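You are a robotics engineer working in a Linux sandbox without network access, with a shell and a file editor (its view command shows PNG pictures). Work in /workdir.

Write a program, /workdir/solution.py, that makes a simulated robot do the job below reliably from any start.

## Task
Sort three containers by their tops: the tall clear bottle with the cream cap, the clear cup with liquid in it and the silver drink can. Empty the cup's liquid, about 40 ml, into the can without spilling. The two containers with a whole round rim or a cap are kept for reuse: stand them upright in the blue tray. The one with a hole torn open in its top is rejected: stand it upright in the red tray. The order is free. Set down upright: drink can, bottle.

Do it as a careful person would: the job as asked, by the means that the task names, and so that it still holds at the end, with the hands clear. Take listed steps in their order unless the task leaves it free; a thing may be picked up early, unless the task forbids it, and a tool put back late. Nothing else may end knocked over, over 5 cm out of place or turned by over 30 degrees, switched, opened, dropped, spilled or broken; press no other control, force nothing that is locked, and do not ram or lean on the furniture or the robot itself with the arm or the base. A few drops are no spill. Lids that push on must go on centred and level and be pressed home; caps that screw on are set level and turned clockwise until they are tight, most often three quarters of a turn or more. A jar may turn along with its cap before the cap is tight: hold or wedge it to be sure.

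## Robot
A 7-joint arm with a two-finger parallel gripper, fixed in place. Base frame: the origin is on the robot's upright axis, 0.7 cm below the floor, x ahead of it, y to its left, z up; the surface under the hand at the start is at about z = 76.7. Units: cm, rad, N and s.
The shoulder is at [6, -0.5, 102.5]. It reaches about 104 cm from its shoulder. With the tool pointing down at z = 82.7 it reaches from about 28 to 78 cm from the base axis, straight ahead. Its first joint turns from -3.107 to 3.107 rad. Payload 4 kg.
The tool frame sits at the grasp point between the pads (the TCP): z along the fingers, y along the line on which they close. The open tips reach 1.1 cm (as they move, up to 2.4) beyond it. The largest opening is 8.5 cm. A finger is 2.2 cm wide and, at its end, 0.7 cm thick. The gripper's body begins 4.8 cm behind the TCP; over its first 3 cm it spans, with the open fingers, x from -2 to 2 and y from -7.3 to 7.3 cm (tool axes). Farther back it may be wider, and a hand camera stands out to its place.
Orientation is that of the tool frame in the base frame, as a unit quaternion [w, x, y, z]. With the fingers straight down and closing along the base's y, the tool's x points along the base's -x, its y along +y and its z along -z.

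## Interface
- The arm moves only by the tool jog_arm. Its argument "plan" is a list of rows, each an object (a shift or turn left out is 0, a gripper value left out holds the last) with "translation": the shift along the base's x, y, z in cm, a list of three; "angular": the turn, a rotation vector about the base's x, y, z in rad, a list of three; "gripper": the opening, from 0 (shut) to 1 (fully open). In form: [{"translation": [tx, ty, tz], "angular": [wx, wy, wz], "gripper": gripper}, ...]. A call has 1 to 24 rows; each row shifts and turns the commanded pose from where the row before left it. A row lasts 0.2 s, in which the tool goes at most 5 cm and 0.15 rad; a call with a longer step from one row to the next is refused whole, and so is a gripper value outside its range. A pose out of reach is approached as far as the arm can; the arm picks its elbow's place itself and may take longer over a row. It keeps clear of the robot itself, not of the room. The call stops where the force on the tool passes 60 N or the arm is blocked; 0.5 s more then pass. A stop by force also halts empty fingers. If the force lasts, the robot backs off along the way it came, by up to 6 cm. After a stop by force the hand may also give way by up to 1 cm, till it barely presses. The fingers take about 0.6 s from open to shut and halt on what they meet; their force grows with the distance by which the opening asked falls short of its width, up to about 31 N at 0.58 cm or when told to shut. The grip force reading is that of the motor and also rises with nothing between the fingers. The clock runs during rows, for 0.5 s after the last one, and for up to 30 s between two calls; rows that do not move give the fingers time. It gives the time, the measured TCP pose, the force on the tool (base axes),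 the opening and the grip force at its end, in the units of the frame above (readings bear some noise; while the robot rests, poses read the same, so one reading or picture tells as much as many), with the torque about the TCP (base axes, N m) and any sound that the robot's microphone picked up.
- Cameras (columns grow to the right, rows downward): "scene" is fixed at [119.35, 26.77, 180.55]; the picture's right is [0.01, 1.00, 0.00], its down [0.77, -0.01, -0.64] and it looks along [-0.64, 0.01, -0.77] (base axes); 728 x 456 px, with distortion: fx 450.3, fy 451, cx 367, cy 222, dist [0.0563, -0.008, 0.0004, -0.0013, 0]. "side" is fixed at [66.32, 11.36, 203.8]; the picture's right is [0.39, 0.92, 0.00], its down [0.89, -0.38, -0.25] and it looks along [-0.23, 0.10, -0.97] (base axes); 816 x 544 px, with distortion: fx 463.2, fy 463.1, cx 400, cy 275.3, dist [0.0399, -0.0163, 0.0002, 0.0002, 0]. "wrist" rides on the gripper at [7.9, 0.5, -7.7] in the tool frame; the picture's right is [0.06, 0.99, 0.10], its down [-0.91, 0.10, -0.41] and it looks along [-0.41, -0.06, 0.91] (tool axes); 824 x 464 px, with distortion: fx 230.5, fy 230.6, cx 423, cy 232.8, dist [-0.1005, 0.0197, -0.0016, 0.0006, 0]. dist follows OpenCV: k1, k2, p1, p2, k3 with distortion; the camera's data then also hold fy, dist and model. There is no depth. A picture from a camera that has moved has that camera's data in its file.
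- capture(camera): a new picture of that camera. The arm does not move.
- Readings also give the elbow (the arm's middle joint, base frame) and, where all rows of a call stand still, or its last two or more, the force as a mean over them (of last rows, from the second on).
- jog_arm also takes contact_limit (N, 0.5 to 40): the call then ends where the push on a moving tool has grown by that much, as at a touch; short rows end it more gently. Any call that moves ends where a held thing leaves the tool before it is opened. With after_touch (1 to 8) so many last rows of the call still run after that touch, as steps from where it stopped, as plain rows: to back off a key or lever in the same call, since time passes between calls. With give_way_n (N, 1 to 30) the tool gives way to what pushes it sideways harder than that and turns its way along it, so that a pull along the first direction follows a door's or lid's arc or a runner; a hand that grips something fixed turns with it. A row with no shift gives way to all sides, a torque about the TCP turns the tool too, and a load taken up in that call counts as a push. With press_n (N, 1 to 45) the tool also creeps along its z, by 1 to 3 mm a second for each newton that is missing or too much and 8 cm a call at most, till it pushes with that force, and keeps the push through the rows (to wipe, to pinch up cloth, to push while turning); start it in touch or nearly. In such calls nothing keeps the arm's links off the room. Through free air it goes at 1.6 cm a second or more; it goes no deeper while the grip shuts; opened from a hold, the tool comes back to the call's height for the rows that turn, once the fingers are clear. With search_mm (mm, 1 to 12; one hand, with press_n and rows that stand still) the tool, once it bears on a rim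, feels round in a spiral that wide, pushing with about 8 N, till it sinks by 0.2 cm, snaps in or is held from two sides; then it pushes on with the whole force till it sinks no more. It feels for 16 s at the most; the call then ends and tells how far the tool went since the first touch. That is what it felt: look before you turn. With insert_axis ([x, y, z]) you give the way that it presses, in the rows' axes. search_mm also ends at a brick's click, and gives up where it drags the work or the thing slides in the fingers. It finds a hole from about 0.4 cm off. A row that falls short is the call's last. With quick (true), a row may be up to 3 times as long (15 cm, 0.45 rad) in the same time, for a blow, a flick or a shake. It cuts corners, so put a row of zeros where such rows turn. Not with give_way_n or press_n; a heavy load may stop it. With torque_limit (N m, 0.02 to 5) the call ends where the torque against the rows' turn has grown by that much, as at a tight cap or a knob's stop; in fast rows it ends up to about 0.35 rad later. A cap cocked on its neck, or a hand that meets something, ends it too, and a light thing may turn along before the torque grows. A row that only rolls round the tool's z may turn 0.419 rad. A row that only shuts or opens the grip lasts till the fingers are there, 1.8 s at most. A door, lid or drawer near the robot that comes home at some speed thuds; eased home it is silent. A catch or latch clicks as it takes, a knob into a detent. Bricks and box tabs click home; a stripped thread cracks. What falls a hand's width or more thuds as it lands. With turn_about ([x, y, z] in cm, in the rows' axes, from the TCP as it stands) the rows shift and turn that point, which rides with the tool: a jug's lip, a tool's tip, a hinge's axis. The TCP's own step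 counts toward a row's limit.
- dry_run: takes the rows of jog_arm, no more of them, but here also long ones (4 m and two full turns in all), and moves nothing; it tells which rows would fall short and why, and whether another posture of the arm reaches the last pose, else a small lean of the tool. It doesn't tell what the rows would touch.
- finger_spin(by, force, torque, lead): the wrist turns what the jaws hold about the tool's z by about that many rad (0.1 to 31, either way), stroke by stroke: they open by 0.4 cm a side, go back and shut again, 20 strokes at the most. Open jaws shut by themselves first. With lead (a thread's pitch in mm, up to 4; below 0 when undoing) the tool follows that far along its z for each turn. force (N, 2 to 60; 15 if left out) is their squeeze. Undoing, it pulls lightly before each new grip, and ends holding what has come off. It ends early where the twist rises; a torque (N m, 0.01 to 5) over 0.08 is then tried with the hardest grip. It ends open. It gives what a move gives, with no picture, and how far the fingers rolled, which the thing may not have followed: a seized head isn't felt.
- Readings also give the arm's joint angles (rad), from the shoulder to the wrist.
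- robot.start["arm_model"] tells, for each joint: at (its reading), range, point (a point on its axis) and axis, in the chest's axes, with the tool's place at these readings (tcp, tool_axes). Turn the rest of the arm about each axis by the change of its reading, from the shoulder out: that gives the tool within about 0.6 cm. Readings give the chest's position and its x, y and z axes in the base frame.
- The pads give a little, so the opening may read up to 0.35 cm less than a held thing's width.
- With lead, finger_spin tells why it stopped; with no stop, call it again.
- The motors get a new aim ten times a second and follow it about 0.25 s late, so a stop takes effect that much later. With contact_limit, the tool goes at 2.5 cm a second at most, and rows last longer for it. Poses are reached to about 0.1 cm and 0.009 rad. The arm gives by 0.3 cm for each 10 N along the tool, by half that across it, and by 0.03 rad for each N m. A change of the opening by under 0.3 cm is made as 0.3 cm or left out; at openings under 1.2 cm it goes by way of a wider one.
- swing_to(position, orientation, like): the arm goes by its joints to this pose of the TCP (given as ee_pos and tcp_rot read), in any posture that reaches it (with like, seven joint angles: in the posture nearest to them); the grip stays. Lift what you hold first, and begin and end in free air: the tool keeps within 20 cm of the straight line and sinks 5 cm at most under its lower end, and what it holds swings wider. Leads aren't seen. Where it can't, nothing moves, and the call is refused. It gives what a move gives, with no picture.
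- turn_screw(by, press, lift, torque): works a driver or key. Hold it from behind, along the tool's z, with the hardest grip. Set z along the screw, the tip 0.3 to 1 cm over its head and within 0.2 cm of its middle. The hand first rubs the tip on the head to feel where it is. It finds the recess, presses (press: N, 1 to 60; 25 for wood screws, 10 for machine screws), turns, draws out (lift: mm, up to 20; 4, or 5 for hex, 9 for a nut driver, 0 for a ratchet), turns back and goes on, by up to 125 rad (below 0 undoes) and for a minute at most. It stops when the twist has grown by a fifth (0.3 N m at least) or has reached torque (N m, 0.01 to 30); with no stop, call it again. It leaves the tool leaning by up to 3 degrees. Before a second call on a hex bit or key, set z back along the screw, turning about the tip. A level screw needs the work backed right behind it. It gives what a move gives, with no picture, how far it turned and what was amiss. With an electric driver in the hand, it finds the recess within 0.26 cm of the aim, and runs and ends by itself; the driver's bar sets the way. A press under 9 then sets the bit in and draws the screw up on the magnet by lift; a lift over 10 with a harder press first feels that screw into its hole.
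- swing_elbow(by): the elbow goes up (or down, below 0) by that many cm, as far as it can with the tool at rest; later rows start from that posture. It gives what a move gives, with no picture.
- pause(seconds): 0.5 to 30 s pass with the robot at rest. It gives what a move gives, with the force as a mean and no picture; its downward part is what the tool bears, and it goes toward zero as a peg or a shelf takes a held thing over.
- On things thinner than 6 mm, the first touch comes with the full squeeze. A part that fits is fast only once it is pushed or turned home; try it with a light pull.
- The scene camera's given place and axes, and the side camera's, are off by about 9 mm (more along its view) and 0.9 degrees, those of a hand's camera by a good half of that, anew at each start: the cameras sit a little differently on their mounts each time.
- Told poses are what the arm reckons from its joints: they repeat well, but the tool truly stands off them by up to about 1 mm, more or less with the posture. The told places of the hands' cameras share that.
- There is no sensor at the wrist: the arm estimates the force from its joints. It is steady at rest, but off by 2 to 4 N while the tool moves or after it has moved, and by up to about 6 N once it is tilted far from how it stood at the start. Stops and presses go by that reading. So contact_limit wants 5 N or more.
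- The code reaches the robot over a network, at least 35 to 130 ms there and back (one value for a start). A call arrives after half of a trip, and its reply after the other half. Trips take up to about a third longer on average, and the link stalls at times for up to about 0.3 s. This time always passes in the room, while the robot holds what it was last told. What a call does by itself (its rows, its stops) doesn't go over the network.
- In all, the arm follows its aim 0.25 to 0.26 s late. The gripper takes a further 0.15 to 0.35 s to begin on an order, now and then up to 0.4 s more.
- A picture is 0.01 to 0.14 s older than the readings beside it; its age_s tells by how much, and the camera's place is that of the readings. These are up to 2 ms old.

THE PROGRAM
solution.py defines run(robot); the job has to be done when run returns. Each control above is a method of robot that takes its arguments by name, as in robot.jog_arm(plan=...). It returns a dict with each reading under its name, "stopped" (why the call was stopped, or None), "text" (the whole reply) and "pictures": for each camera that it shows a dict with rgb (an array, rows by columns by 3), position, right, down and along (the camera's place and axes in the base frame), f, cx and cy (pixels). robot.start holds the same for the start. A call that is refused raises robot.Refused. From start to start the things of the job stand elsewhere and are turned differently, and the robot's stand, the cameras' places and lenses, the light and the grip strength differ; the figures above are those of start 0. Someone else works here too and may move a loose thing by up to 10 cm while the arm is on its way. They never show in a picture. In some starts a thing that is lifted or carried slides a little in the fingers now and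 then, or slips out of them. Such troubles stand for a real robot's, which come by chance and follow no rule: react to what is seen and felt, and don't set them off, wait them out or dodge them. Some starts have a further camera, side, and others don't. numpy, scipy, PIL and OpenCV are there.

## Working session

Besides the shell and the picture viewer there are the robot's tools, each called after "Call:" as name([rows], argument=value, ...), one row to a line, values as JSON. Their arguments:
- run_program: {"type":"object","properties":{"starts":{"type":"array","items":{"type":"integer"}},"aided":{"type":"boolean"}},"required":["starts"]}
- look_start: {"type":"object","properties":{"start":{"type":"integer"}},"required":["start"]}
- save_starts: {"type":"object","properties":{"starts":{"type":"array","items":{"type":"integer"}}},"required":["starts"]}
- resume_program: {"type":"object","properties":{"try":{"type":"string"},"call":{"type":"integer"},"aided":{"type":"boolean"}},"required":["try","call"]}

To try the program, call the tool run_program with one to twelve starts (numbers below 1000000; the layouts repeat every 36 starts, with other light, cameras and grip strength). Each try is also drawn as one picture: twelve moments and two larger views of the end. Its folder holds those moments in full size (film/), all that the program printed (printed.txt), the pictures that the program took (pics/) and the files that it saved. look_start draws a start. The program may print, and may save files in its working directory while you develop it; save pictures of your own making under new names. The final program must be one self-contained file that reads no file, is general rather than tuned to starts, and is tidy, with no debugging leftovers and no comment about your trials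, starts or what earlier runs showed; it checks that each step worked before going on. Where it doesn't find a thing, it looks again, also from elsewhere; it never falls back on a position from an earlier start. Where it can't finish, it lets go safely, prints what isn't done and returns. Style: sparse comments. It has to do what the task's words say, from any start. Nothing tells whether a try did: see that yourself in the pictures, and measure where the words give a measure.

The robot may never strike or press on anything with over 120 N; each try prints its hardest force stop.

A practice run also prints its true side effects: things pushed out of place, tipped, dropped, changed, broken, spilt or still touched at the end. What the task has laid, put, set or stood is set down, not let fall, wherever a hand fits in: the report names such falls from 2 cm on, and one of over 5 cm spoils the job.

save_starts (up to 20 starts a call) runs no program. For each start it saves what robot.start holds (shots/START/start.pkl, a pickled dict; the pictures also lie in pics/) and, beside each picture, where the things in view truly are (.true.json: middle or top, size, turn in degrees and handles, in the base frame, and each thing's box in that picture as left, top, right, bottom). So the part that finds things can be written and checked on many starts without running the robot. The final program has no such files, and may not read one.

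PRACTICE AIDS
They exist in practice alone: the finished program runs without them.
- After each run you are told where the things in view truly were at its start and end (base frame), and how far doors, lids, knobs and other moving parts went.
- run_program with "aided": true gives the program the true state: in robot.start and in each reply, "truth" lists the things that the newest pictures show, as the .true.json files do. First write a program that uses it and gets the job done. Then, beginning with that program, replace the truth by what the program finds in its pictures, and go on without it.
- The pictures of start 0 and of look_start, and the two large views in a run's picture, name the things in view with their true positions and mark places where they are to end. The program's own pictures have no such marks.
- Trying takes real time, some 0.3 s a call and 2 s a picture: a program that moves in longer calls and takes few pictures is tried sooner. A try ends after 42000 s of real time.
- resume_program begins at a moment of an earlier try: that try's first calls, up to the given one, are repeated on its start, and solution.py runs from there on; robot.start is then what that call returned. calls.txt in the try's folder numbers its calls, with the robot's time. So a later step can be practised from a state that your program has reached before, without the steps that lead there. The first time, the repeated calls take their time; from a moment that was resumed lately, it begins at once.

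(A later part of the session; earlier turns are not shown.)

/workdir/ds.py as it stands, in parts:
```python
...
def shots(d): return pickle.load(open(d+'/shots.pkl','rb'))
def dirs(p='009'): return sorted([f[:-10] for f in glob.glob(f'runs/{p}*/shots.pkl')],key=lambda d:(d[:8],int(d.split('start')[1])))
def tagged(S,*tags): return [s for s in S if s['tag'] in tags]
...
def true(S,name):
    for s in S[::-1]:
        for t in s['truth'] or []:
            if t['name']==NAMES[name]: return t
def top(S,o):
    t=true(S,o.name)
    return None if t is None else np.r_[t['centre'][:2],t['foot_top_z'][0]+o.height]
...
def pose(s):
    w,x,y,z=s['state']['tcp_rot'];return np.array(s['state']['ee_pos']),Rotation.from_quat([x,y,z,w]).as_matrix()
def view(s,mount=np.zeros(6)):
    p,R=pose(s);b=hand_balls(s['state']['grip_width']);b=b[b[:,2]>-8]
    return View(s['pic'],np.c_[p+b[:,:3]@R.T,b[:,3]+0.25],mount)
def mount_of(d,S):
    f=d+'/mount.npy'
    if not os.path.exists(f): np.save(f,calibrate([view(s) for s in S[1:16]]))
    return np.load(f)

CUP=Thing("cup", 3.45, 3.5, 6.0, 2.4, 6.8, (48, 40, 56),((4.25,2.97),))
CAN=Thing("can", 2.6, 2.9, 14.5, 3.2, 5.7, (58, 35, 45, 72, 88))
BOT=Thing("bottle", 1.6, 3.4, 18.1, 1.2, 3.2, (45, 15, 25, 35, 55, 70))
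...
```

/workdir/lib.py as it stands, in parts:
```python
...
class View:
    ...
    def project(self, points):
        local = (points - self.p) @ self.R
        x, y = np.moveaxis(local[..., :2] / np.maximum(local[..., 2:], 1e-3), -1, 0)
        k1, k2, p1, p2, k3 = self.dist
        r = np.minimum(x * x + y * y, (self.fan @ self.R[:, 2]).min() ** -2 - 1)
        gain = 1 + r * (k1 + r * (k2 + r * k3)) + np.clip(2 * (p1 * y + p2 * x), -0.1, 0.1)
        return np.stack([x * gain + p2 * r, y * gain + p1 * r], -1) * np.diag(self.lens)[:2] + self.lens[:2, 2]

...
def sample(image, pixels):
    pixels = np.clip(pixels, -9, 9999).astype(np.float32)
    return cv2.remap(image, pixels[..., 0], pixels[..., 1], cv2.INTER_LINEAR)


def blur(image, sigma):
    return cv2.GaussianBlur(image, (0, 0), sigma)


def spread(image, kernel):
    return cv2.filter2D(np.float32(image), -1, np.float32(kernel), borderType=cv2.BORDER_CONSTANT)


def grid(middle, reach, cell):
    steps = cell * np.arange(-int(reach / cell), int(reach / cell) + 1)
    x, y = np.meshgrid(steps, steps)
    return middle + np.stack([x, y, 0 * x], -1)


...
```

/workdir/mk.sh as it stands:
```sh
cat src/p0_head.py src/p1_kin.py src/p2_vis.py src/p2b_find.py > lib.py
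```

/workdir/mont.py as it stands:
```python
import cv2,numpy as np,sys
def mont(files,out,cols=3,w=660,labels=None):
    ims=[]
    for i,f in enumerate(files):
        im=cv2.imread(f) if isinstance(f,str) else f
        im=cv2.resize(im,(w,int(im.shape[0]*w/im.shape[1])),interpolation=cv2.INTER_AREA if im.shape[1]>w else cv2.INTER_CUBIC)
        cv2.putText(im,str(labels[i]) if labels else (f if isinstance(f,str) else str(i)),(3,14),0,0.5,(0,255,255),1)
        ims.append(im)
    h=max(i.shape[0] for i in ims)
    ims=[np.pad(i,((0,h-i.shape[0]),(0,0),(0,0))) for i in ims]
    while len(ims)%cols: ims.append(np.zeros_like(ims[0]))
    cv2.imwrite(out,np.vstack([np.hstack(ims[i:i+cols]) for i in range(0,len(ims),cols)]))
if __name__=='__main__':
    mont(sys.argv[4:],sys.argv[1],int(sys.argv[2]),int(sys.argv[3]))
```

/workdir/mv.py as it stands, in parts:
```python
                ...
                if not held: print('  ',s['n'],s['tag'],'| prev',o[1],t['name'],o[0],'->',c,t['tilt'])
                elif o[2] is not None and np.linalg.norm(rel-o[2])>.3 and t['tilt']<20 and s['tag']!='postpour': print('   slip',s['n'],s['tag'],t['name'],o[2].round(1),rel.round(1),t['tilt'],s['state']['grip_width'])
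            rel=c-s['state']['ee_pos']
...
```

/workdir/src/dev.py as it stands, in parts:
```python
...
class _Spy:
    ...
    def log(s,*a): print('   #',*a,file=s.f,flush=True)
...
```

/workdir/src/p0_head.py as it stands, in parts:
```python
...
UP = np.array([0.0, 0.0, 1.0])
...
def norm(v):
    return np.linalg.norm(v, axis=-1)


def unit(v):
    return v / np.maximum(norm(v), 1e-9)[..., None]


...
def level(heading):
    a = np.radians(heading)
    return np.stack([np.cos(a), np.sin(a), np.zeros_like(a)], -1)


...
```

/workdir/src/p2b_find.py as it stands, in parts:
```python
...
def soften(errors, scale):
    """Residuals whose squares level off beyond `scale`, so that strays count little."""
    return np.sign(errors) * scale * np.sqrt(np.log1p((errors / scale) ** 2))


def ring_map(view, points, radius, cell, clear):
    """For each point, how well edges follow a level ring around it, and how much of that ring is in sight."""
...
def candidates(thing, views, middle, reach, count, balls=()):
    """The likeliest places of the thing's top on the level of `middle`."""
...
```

```bash
cd /workdir && cat >> src/p2b_find.py <<'E'


def fit_ring(views, top, radius, slack):
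    """Middle and radius of the level ring that fits the edges; `slack` is how far height and radius may change."""
    x = first = np.r_[top, radius]
    spokes = level(np.arange(0, 360, 4.0))
    layers = [(view, blur(view.lab, max(0.7, 0.04 * view.f / norm(view.p - top))), view.clear()) for view in views]
    for span in (0.4, 0.25, 0.2):
        steps = np.linspace(-span, span, 33)
        points = x[:3] + (x[3] + steps)[:, None] * spokes[:, None]
        eyes, rays = [], []
        for view, lab, clear in layers:
            pixels = view.project(points)
            slope = norm(np.gradient(blur(sample(lab, pixels), 1), axis=1)) * np.exp(-(steps / span) ** 2)
            edge = points[np.arange(len(spokes)), slope.argmax(1)][sample(clear, pixels).min(1) > 0.5]
            rays.append(edge - view.p)
            eyes.append(np.tile(view.p, (len(edge), 1)))
        eyes, rays = np.vstack(eyes), np.vstack(rays)

        def errors(x):
            off = norm(eyes + rays * (x[2] - eyes[:, 2:]) / rays[:, 2:] - x[:3]) - x[3]
            return np.r_[soften(off, 0.06), 0.1 * (x - first) / np.r_[1, 1, slack]]

        x = least_squares(errors, x).x
    return x[:3], x[3]


def find_hole(views, top):
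    """The level offset of the dark opening in a lid, or None."""
    cell = 0.06
    points = grid(top - 0.35 * UP, 3.2, cell)
    away = norm(grid(0, 1.2, cell))
    disc, collar = away < 0.6, (away > 0.95) & (away < 1.2)
    score = 0
    for view in views:
        light = np.log(sample(view.lab, view.project(points))[..., 0] + 5)
        darker = np.clip(spread(light, collar / collar.sum() - disc / disc.sum()), -0.5, 0.5)
        score = score + (darker + ring_map(view, points, 0.78, cell, view.clear())[0]) / len(views)
    offsets = (points - top) * [1, 1, 0]
    score[np.abs(norm(offsets) - 1.27) > 0.5] = 0
    at = np.unravel_index(score.argmax(), score.shape)
    return offsets[at], score[at], score[norm(offsets-offsets[at])>1].max()
E
sh mk.sh; cat > t2.py <<'E'
from ds import *
import sys
def r(x): return ' '.join('%5.2f'%v for v in np.ravel(x))
for th in(CUP,CAN,BOT):
  for d in dirs():
    S=shots(d);m=mount_of(d,S);o=[]
    for tags in(('insA','insB'),('hover',),('pre',),('placed',)):
        L=tagged(S,*[t+' '+th.name for t in tags])[:len(tags)]
        if not L: continue
        V=[view(s,m) for s in L];T=top(L,th)
        t2=replace(th,rings=((5.8,2.75),)) if th is CUP and tags[0]=='placed' else th
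        c=candidates(t2,V,T+[1,1,0],13,2)
        p,rad=fit_ring(V,c[0][0],th.radius,(1,.3) if len(V)>1 else (.001,.3))
        o.append(f"{r([c[0][1],c[1][1]])} e{r((p-T)[:1+len(V)])} r{r(rad)}")
        if th is CAN and tags[0]in('insA','hover'):
            h,s,s2=find_hole(V,p);o.append('H'+r([norm(h-1.27*level(true(L,'can')['yaw']-90)),s,s2]))
    print(th.name,d[14:].ljust(2),' | '.join(o))
E
python3 t2.py
```

```text
cup 1   0.70  0.09 e 0.01  0.00  0.14 r 3.45 |  0.67  0.14 e 0.01 -0.07 r 3.47 |  0.75  0.16 e 0.04 -0.07 r 3.49 |  0.75  0.22 e 0.08 -0.09 r 3.54
cup 2   0.82  0.10 e-0.02 -0.03  0.12 r 3.45 |  0.77  0.16 e-0.04 -0.08 r 3.47 |  0.79  0.18 e 0.01 -0.10 r 3.48 |  0.72  0.26 e 0.05 -0.02 r 3.53
cup 3   0.79  0.29 e-0.02 -0.07  0.35 r 3.43 |  0.77  0.41 e-0.00 -0.11 r 3.47 |  0.76  0.28 e 0.07 -0.09 r 3.52 |  0.72  0.26 e-0.05 -0.02 r 3.54
cup 4   0.78  0.15 e-0.00 -0.09  0.38 r 3.40 |  0.65  0.14 e-0.06  0.04 r 3.48 |  0.68  0.19 e 0.02  0.08 r 3.52 |  0.72  0.22 e-0.09  0.02 r 3.55
cup 5   0.85  0.29 e-0.01 -0.09  0.25 r 3.43 |  0.79  0.30 e-0.00 -0.12 r 3.48 |  0.79  0.24 e 0.04 -0.12 r 3.49 |  0.77  0.33 e 0.04 -0.10 r 3.53
cup 7   0.85  0.11 e 0.02  0.01  0.18 r 3.44 |  0.80  0.35 e 0.01 -0.04 r 3.48 |  0.81  0.18 e 0.01 -0.05 r 3.49 |  0.75  0.37 e 0.01 -0.09 r 3.53
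cup 8   0.80  0.23 e 0.09 -0.15  0.33 r 3.44 |  0.76  0.33 e 0.07 -0.13 r 3.49 |  0.80  0.32 e 0.09 -0.16 r 3.50 |  0.75  0.24 e 0.12  0.07 r 3.54
cup 13  0.83  0.23 e-0.03 -0.02  0.39 r 3.43 |  0.79  0.32 e-0.09 -0.00 r 3.49 |  0.80  0.27 e-0.09 -0.08 r 3.53 |  0.75  0.24 e 0.01 -0.12 r 3.55
cup 18  0.84  0.15 e 0.03 -0.08 -0.02 r 3.47 |  0.79  0.16 e-0.05  0.02 r 3.48 |  0.79  0.26 e-0.05  0.10 r 3.50 |  0.78  0.34 e-0.03 -0.10 r 3.53
cup 30  0.79  0.25 e-0.07 -0.07  0.10 r 3.50 |  0.74  0.43 e-0.06 -0.18 r 3.52 |  0.75  0.27 e 0.01 -0.19 r 3.56 |  0.76  0.26 e 0.07 -0.23 r 3.55
cup 36  0.82  0.19 e 0.05 -0.11  0.12 r 3.44 |  0.77  0.19 e 0.05 -0.14 r 3.48 |  0.80  0.22 e 0.05 -0.17 r 3.47 |  0.74  0.26 e 0.11 -0.01 r 3.53
cup 39  0.85  0.37 e 0.00 -0.02  0.40 r 3.41 |  0.82  0.43 e-0.00 -0.09 r 3.47 |  0.83  0.33 e 0.03 -0.10 r 3.51 |  0.77  0.29 e 0.04  0.00 r 3.56
can 1   0.74  0.23 e-0.06  0.02 -0.42 r 2.55 | H 0.01  1.40  0.17 |  0.68  0.67 e-0.05 -0.12 r 2.63 | H 0.07  1.42  0.34 |  0.70  0.37 e 0.15 -0.03 r 2.58 |  0.77  0.36 e 0.11 -0.09 r 2.59
can 2   0.77  0.24 e-0.04 -0.05 -0.51 r 2.56 | H 0.08  1.38  0.21 |  0.70  0.62 e-0.02 -0.17 r 2.62 | H 0.11  1.42  0.46 |  0.72  0.48 e 0.01 -0.16 r 2.58
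can 3   0.76  0.35 e-0.04  0.04 -0.10 r 2.60 | H 0.14  1.44  0.19 |  0.69  0.29 e-0.14 -0.11 r 2.55 | H 0.19  1.39  0.54 |  0.70  0.37 e 0.04 -0.21 r 2.60 |  0.75  0.37 e 0.08 -0.07 r 2.55
can 4   0.75  0.23 e 0.02  0.03 -0.37 r 2.55 | H 0.06  1.40  0.19 |  0.65  0.44 e-0.06  0.13 r 2.69 | H 0.05  1.38  0.33 |  0.69  0.31 e-0.06  0.13 r 2.68
can 5   0.78  0.33 e-0.03  0.01 -0.18 r 2.59 | H 0.18  1.44  0.14 |  0.69  0.34 e-0.03 -0.23 r 2.60 | H 0.16  1.40  0.40 |  0.73  0.37 e 0.05  0.01 r 2.56 |  0.77  0.35 e 0.12 -0.08 r 2.58
can 7   0.80  0.26 e-0.06 -0.06  0.33 r 2.61 | H 0.07  1.39  0.26 |  0.71  0.33 e-0.03 -0.16 r 2.60 | H 0.09  1.44  0.35 |  0.74  0.35 e 0.16 -0.12 r 2.57 |  0.77  0.36 e 0.15 -0.05 r 2.58
can 8   0.80  0.35 e-0.03 -0.03 -0.02 r 2.62 | H 0.12  1.41  0.21 |  0.70  0.37 e 0.05 -0.22 r 2.60 | H 0.13  1.37  0.40 |  0.74  0.33 e 0.03 -0.02 r 2.58 |  0.76  0.38 e 0.20 -0.14 r 2.56
can 13  0.79  0.35 e-0.12 -0.09  0.20 r 2.52 | H 0.10  1.43  0.21 |  0.71  0.36 e-0.18  0.07 r 2.63 | H 0.10  1.40  0.24 |  0.73  0.37 e-0.16  0.05 r 2.58 |  0.76  0.34 e-0.13 -0.03 r 2.59
can 18  0.79  0.21 e 0.07 -0.07  0.28 r 2.59 | H 0.05  1.39  0.22 |  0.69  0.39 e-0.04  0.07 r 2.67 | H 0.05  1.41  0.38 |  0.72  0.39 e-0.01  0.14 r 2.60 |  0.75  0.34 e 0.19 -0.13 r 2.61
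can 30  0.77  0.38 e-0.04 -0.14  0.39 r 2.62 | H 0.04  1.41  0.22 |  0.67  0.35 e-0.03 -0.33 r 2.62 | H 0.17  1.44  0.37 |  0.71  0.34 e 0.09 -0.27 r 2.63 |  0.00  0.00 e 0.04 -11.96 r 2.60
can 36  0.74  0.28 e 0.00 -0.02  0.24 r 2.59 | H 0.08  1.38  0.21 |  0.70  0.24 e 0.04 -0.14 r 2.62 | H 0.07  1.40  0.32 |  0.73  0.33 e 0.08  0.07 r 2.54 |  0.72  0.38 e 0.03 -0.14 r 2.53
can 39  0.80  0.37 e-0.01 -0.02 -0.42 r 2.58 | H 0.13  1.39  0.17 |  0.72  0.31 e-0.07 -0.08 r 2.56 | H 0.19  1.38  0.47 |  0.72  0.42 e 0.00 -0.04 r 2.52 |  0.77  0.44 e 0.09 -0.05 r 2.64
bottle 1   0.81  0.37 e-0.03 -0.11 -0.12 r 1.62 |  0.79  0.52 e-0.01 -0.08 r 1.63 |  0.78  0.51 e-0.01 -0.10 r 1.60 |  0.79  0.68 e 0.10 -0.07 r 1.63
bottle 2   0.82  0.35 e-0.05 -0.02 -0.26 r 1.62 |  0.79  0.50 e-0.08 -0.07 r 1.63 |  0.78  0.54 e-0.05 -0.10 r 1.59 |  0.77  0.62 e 0.02 -0.07 r 1.62
bottle 3   0.81  0.31 e-0.03 -0.06 -0.21 r 1.63 |  0.79  0.46 e-0.06 -0.10 r 1.63 |  0.78  0.49 e-0.03 -0.12 r 1.61
bottle 4   0.82  0.37 e-0.07 -0.02 -0.01 r 1.61 |  0.78  0.39 e-0.08 -0.01 r 1.63 |  0.78  0.41 e-0.08 -0.04 r 1.61
bottle 5   0.82  0.39 e 0.03  0.02 -0.21 r 1.61 |  0.79  0.53 e-0.03 -0.04 r 1.61 |  0.79  0.54 e-0.01 -0.08 r 1.60 |  0.77  0.66 e-0.02 -0.08 r 1.61
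bottle 7   0.82  0.33 e 0.05 -0.02 -0.23 r 1.62 |  0.79  0.45 e 0.01 -0.05 r 1.63 |  0.79  0.54 e 0.03 -0.11 r 1.61 |  0.77  0.65 e 0.02 -0.04 r 1.63
bottle 8   0.82  0.33 e-0.01 -0.11  0.06 r 1.61 |  0.79  0.39 e-0.02 -0.08 r 1.62 |  0.79  0.55 e 0.02 -0.08 r 1.61 |  0.77  0.64 e 0.19 -0.03 r 1.62
bottle 13  0.83  0.38 e-0.03 -0.00 -0.09 r 1.62 |  0.79  0.44 e-0.02  0.03 r 1.62 |  0.79  0.54 e-0.07  0.02 r 1.62 |  0.78  0.67 e-0.08 -0.08 r 1.64
bottle 18  0.83  0.34 e 0.01 -0.09 -0.05 r 1.61 |  0.79  0.44 e 0.01 -0.10 r 1.62 |  0.79  0.45 e-0.01 -0.07 r 1.60
bottle 30  0.79  0.39 e-0.15 -0.16 -0.27 r 1.63 |  0.79  0.49 e-0.22 -0.19 r 1.63 |  0.78  0.51 e-0.23 -0.24 r 1.61 |  0.77  0.71 e-0.01 -0.25 r 1.62
bottle 36  0.82  0.37 e 0.02  0.00 -0.28 r 1.64 |  0.79  0.45 e-0.02 -0.04 r 1.63 |  0.78  0.52 e-0.04 -0.09 r 1.60 |  0.77  0.65 e 0.04 -0.05 r 1.62
bottle 39  0.83  0.37 e-0.03 -0.01 -0.06 r 1.62 |  0.79  0.51 e-0.06 -0.03 r 1.63 |  0.78  0.53 e 0.01 -0.05 r 1.62 |  0.77  0.69 e 0.03  0.02 r 1.66
```

```bash
cd /workdir && cat > t3.py <<'E'
from ds import *
def r(x): return ' '.join('%5.2f'%v for v in np.ravel(x))
for d in dirs():
    S=shots(d);m=mount_of(d,S);o=[]
    L=tagged(S,'survey');V=[view(s,m) for s in L]
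    for th in(CUP,CAN,BOT):
        T=top(L,th);W=[v for v in V if unit(v.p-T)[2]>.6]
        p,rad=fit_ring(W,T+.1,th.radius,(1,.3))
        p2,rad2=fit_ring(W+[view(s,m) for s in tagged(S,'insA '+th.name,'insB '+th.name)[:2]],T+.1,th.radius,(1,.3))
        o.append(f"{len(W)} {r([p[2]-T[2],rad])} /{r([p2[2]-T[2],rad2])}")
    print(d[14:].ljust(2),' | '.join(o))
for d in dirs():
    S=shots(d);m=mount_of(d,S);o=[]
    g=tagged(S,'at cup')[0];T=top(tagged(S,'pre cup'),CUP)+.2*UP;pg,Rg=pose(g)
    for s in tagged(S,'prepour','tilted','poured','postpour'):
        p,R=pose(s);c=pg+Rg@R.T@(np.array(true([s],'cup')['centre'])-p)+3.2*UP
        v=view(dict(pic={**g['pic'],'rgb':s['pic']['rgb']},state={**g['state'],'grip_width':s['state']['grip_width']}),m)
        best=max([candidates(replace(CUP,rings=()),[v],T+dz*UP,2,1)[0] for dz in np.arange(-1.8,1.6,.3)],key=lambda x:x[1])
        q,rad=fit_ring([v],best[0],3.45,(1,.001))
        liq=candidates(replace(CUP,rings=(),radius=2.97),[v],q-4.45*UP,.5,1)[0][1]
        o.append(f"{r(best[1])} e{r(q-c)}"+(f" L{r(liq)}" if 'pour' in s['tag'][3:] else ''))
        if s['tag'] in('prepour','tilted'):
            v=view(s,m);C=top([s],CAN);b=candidates(CAN,[v],C,2,1)[0];q,_=fit_ring([v],b[0],2.6,(.001,.3));o[-1]+=f" C{r([b[1],norm(q-C)])}"
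    print(d[14:].ljust(2),'|'.join(o))
E
python3 t3.py
```

```text
1  9  0.05  3.49 / 0.06  3.47 | 5  0.09  2.53 / 0.09  2.52 | 2 -0.01  1.61 /-0.03  1.61
2  9  0.03  3.48 / 0.06  3.45 | 7  0.00  2.58 /-0.03  2.56 | 3 -0.04  1.62 /-0.07  1.61
3  9  0.07  3.48 / 0.10  3.46 | 7 -0.11  2.51 /-0.01  2.59 | 2  0.02  1.62 /-0.01  1.62
4  10  0.05  3.44 / 0.07  3.43 | 7 -0.13  2.53 /-0.18  2.53 | 2  0.00  1.60 /-0.01  1.61
5  10  0.11  3.46 / 0.13  3.45 | 7  0.05  2.58 / 0.00  2.59 | 2 -0.03  1.61 /-0.05  1.61
7  10  0.01  3.48 / 0.02  3.47 | 7  0.17  2.63 / 0.19  2.63 | 4 -0.02  1.61 /-0.06  1.61
8  9  0.05  3.49 / 0.04  3.49 | 7  0.05  2.64 / 0.08  2.63 | 2  0.02  1.61 / 0.04  1.61
13 5  0.28  3.46 / 0.23  3.46 | 4 -0.11  2.58 /-0.17  2.57 | 2  0.05  1.62 / 0.01  1.62
18 9 -0.08  3.47 /-0.07  3.47 | 7  0.08  2.65 / 0.15  2.61 | 2 -0.08  1.60 /-0.08  1.61
30 9  0.22  3.50 / 0.23  3.48 | 7  0.26  2.60 / 0.29  2.62 | 2  0.08  1.60 / 0.06  1.61
36 9  0.00  3.45 / 0.02  3.43 | 6  0.02  2.65 / 0.08  2.62 | 2 -0.05  1.62 /-0.11  1.62
39 9  0.03  3.47 / 0.05  3.46 | 7  0.04  2.56 / 0.11  2.61 | 2  0.02  1.63 / 0.01  1.62
1   0.40 e-0.54 -0.73 -1.56 L 0.62 C 0.67  0.16| 0.37 e-0.75 -0.11 -1.36 C 0.68  0.17| 0.41 e 0.09 -0.18 -0.04| 0.34 e-0.33 -0.94 -1.31 L 0.32
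2   0.47 e-0.63  0.19 -1.25 L 0.67 C 0.74  0.22| 0.33 e-0.59 -0.09 -0.83 C 0.60  0.11| 0.43 e 0.06 -0.19 -0.04| 0.44 e-0.73  0.18 -1.20 L 0.44
3   0.38 e-0.09 -1.18 -1.57 L 0.45 C 0.67  0.16| 0.40 e 0.14 -0.17 -0.01 C 0.64  0.16| 0.45 e 0.07 -0.07 -0.10| 0.43 e 0.17 -0.05 -0.06 L 0.29
4   0.40 e-0.10  0.09 -0.02 L 0.67 C 0.57  0.17| 0.42 e-0.09  0.09  0.02 C 0.72  0.20| 0.44 e-0.09  0.24  0.49| 0.42 e-0.09  0.09 -0.03 L 0.33
5   0.43 e-0.32 -1.06 -1.52 L 0.61 C 0.65  0.06| 0.43 e-0.22 -0.81 -1.18 C 0.73  0.10| 0.46 e 0.04 -0.08 -0.07| 0.45 e 0.04 -0.10 -0.05 L 0.39
7   0.40 e-0.96 -1.03 -1.96 L 0.32 C 0.64  0.06| 0.39 e-0.37 -0.57 -2.21 C 0.69  0.14| 0.50 e-0.10 -0.14 -0.19| 0.39 e-0.05 -0.14 -0.17 L 0.34
8   0.45 e-0.33 -1.16 -1.62 L 0.57 C 0.68  0.21| 0.51 e 0.12 -0.15 -0.08 C 0.68  0.18| 0.47 e 0.15 -0.07 -0.06| 0.49 e 0.02 -0.06 -0.04 L 0.35
13  0.50 e 0.02  0.02  0.04 L 0.74 C 0.64  0.13| 0.54 e 0.03 -0.04 -0.04 C 0.72  0.09| 0.53 e-0.07 -0.12 -0.03| 0.59 e-0.04 -0.06  0.02 L 0.33
18  0.49 e-0.09  0.06 -0.17 L 0.67 C 0.53  0.08| 0.41 e-1.23  0.10 -2.42 C 0.69  0.17| 0.48 e-0.11  0.04 -0.17| 0.49 e-0.07  0.02 -0.09 L 0.31
30  0.41 e 0.21 -1.22 -1.26 L 0.62 C 0.68  0.06| 0.45 e 0.13 -0.17  0.02 C 0.64  0.12| 0.48 e 0.21 -0.14 -0.03| 0.42 e 0.12 -0.15  0.02 L 0.34
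36  0.38 e-0.78  0.13 -1.26 L 0.63 C 0.72  0.28| 0.45 e-0.97  0.84 -0.90 C 0.71  0.11| 0.42 e 0.10 -0.21  0.22| 0.37 e 1.08 -0.85 -1.84 L 0.21
39  0.43 e-0.04 -1.00 -1.33 L 0.59 C 0.68  0.19| 0.37 e 0.02 -0.16  0.30 C 0.70  0.14| 0.39 e 0.03 -0.08 -0.07| 0.42 e 0.04 -0.07 -0.03 L 0.30
```

```bash
cd /workdir && cat > t4.py <<'E'
from ds import *
ims=[]
for d in [dirs()[i] for i in(0,5,10)]:
    S=shots(d);m=mount_of(d,S);o=[]
    g=tagged(S,'at cup')[0];T=top(tagged(S,'pre cup'),CUP)+.2*UP;pg,Rg=pose(g)
    for s in tagged(S,'prepour','tilted','poured','postpour'):
        p,R=pose(s);c=pg+Rg@R.T@(np.array(true([s],'cup')['centre'])-p)+3.1*UP
        v=view(dict(pic={**g['pic'],'rgb':s['pic']['rgb']},state={**g['state'],'grip_width':s['state']['grip_width']}),m)
        px=v.project(grid(c,4.6,.02));im=sample(v.rgb,px)[...,::-1].copy();cl=sample(v.clear(),px)
        im[(cl>.2)&(cl<.8)]=(0,0,255)
        for a in range(0,360,10): cv2.circle(im,tuple((230+3.45/.02*level(a)[:2]).astype(int).tolist()),1,(0,255,0))
        ims.append(im)
mont(ims,'v/a.png',4,461)
E
python3 t4.py
```

```text
(no output)
```

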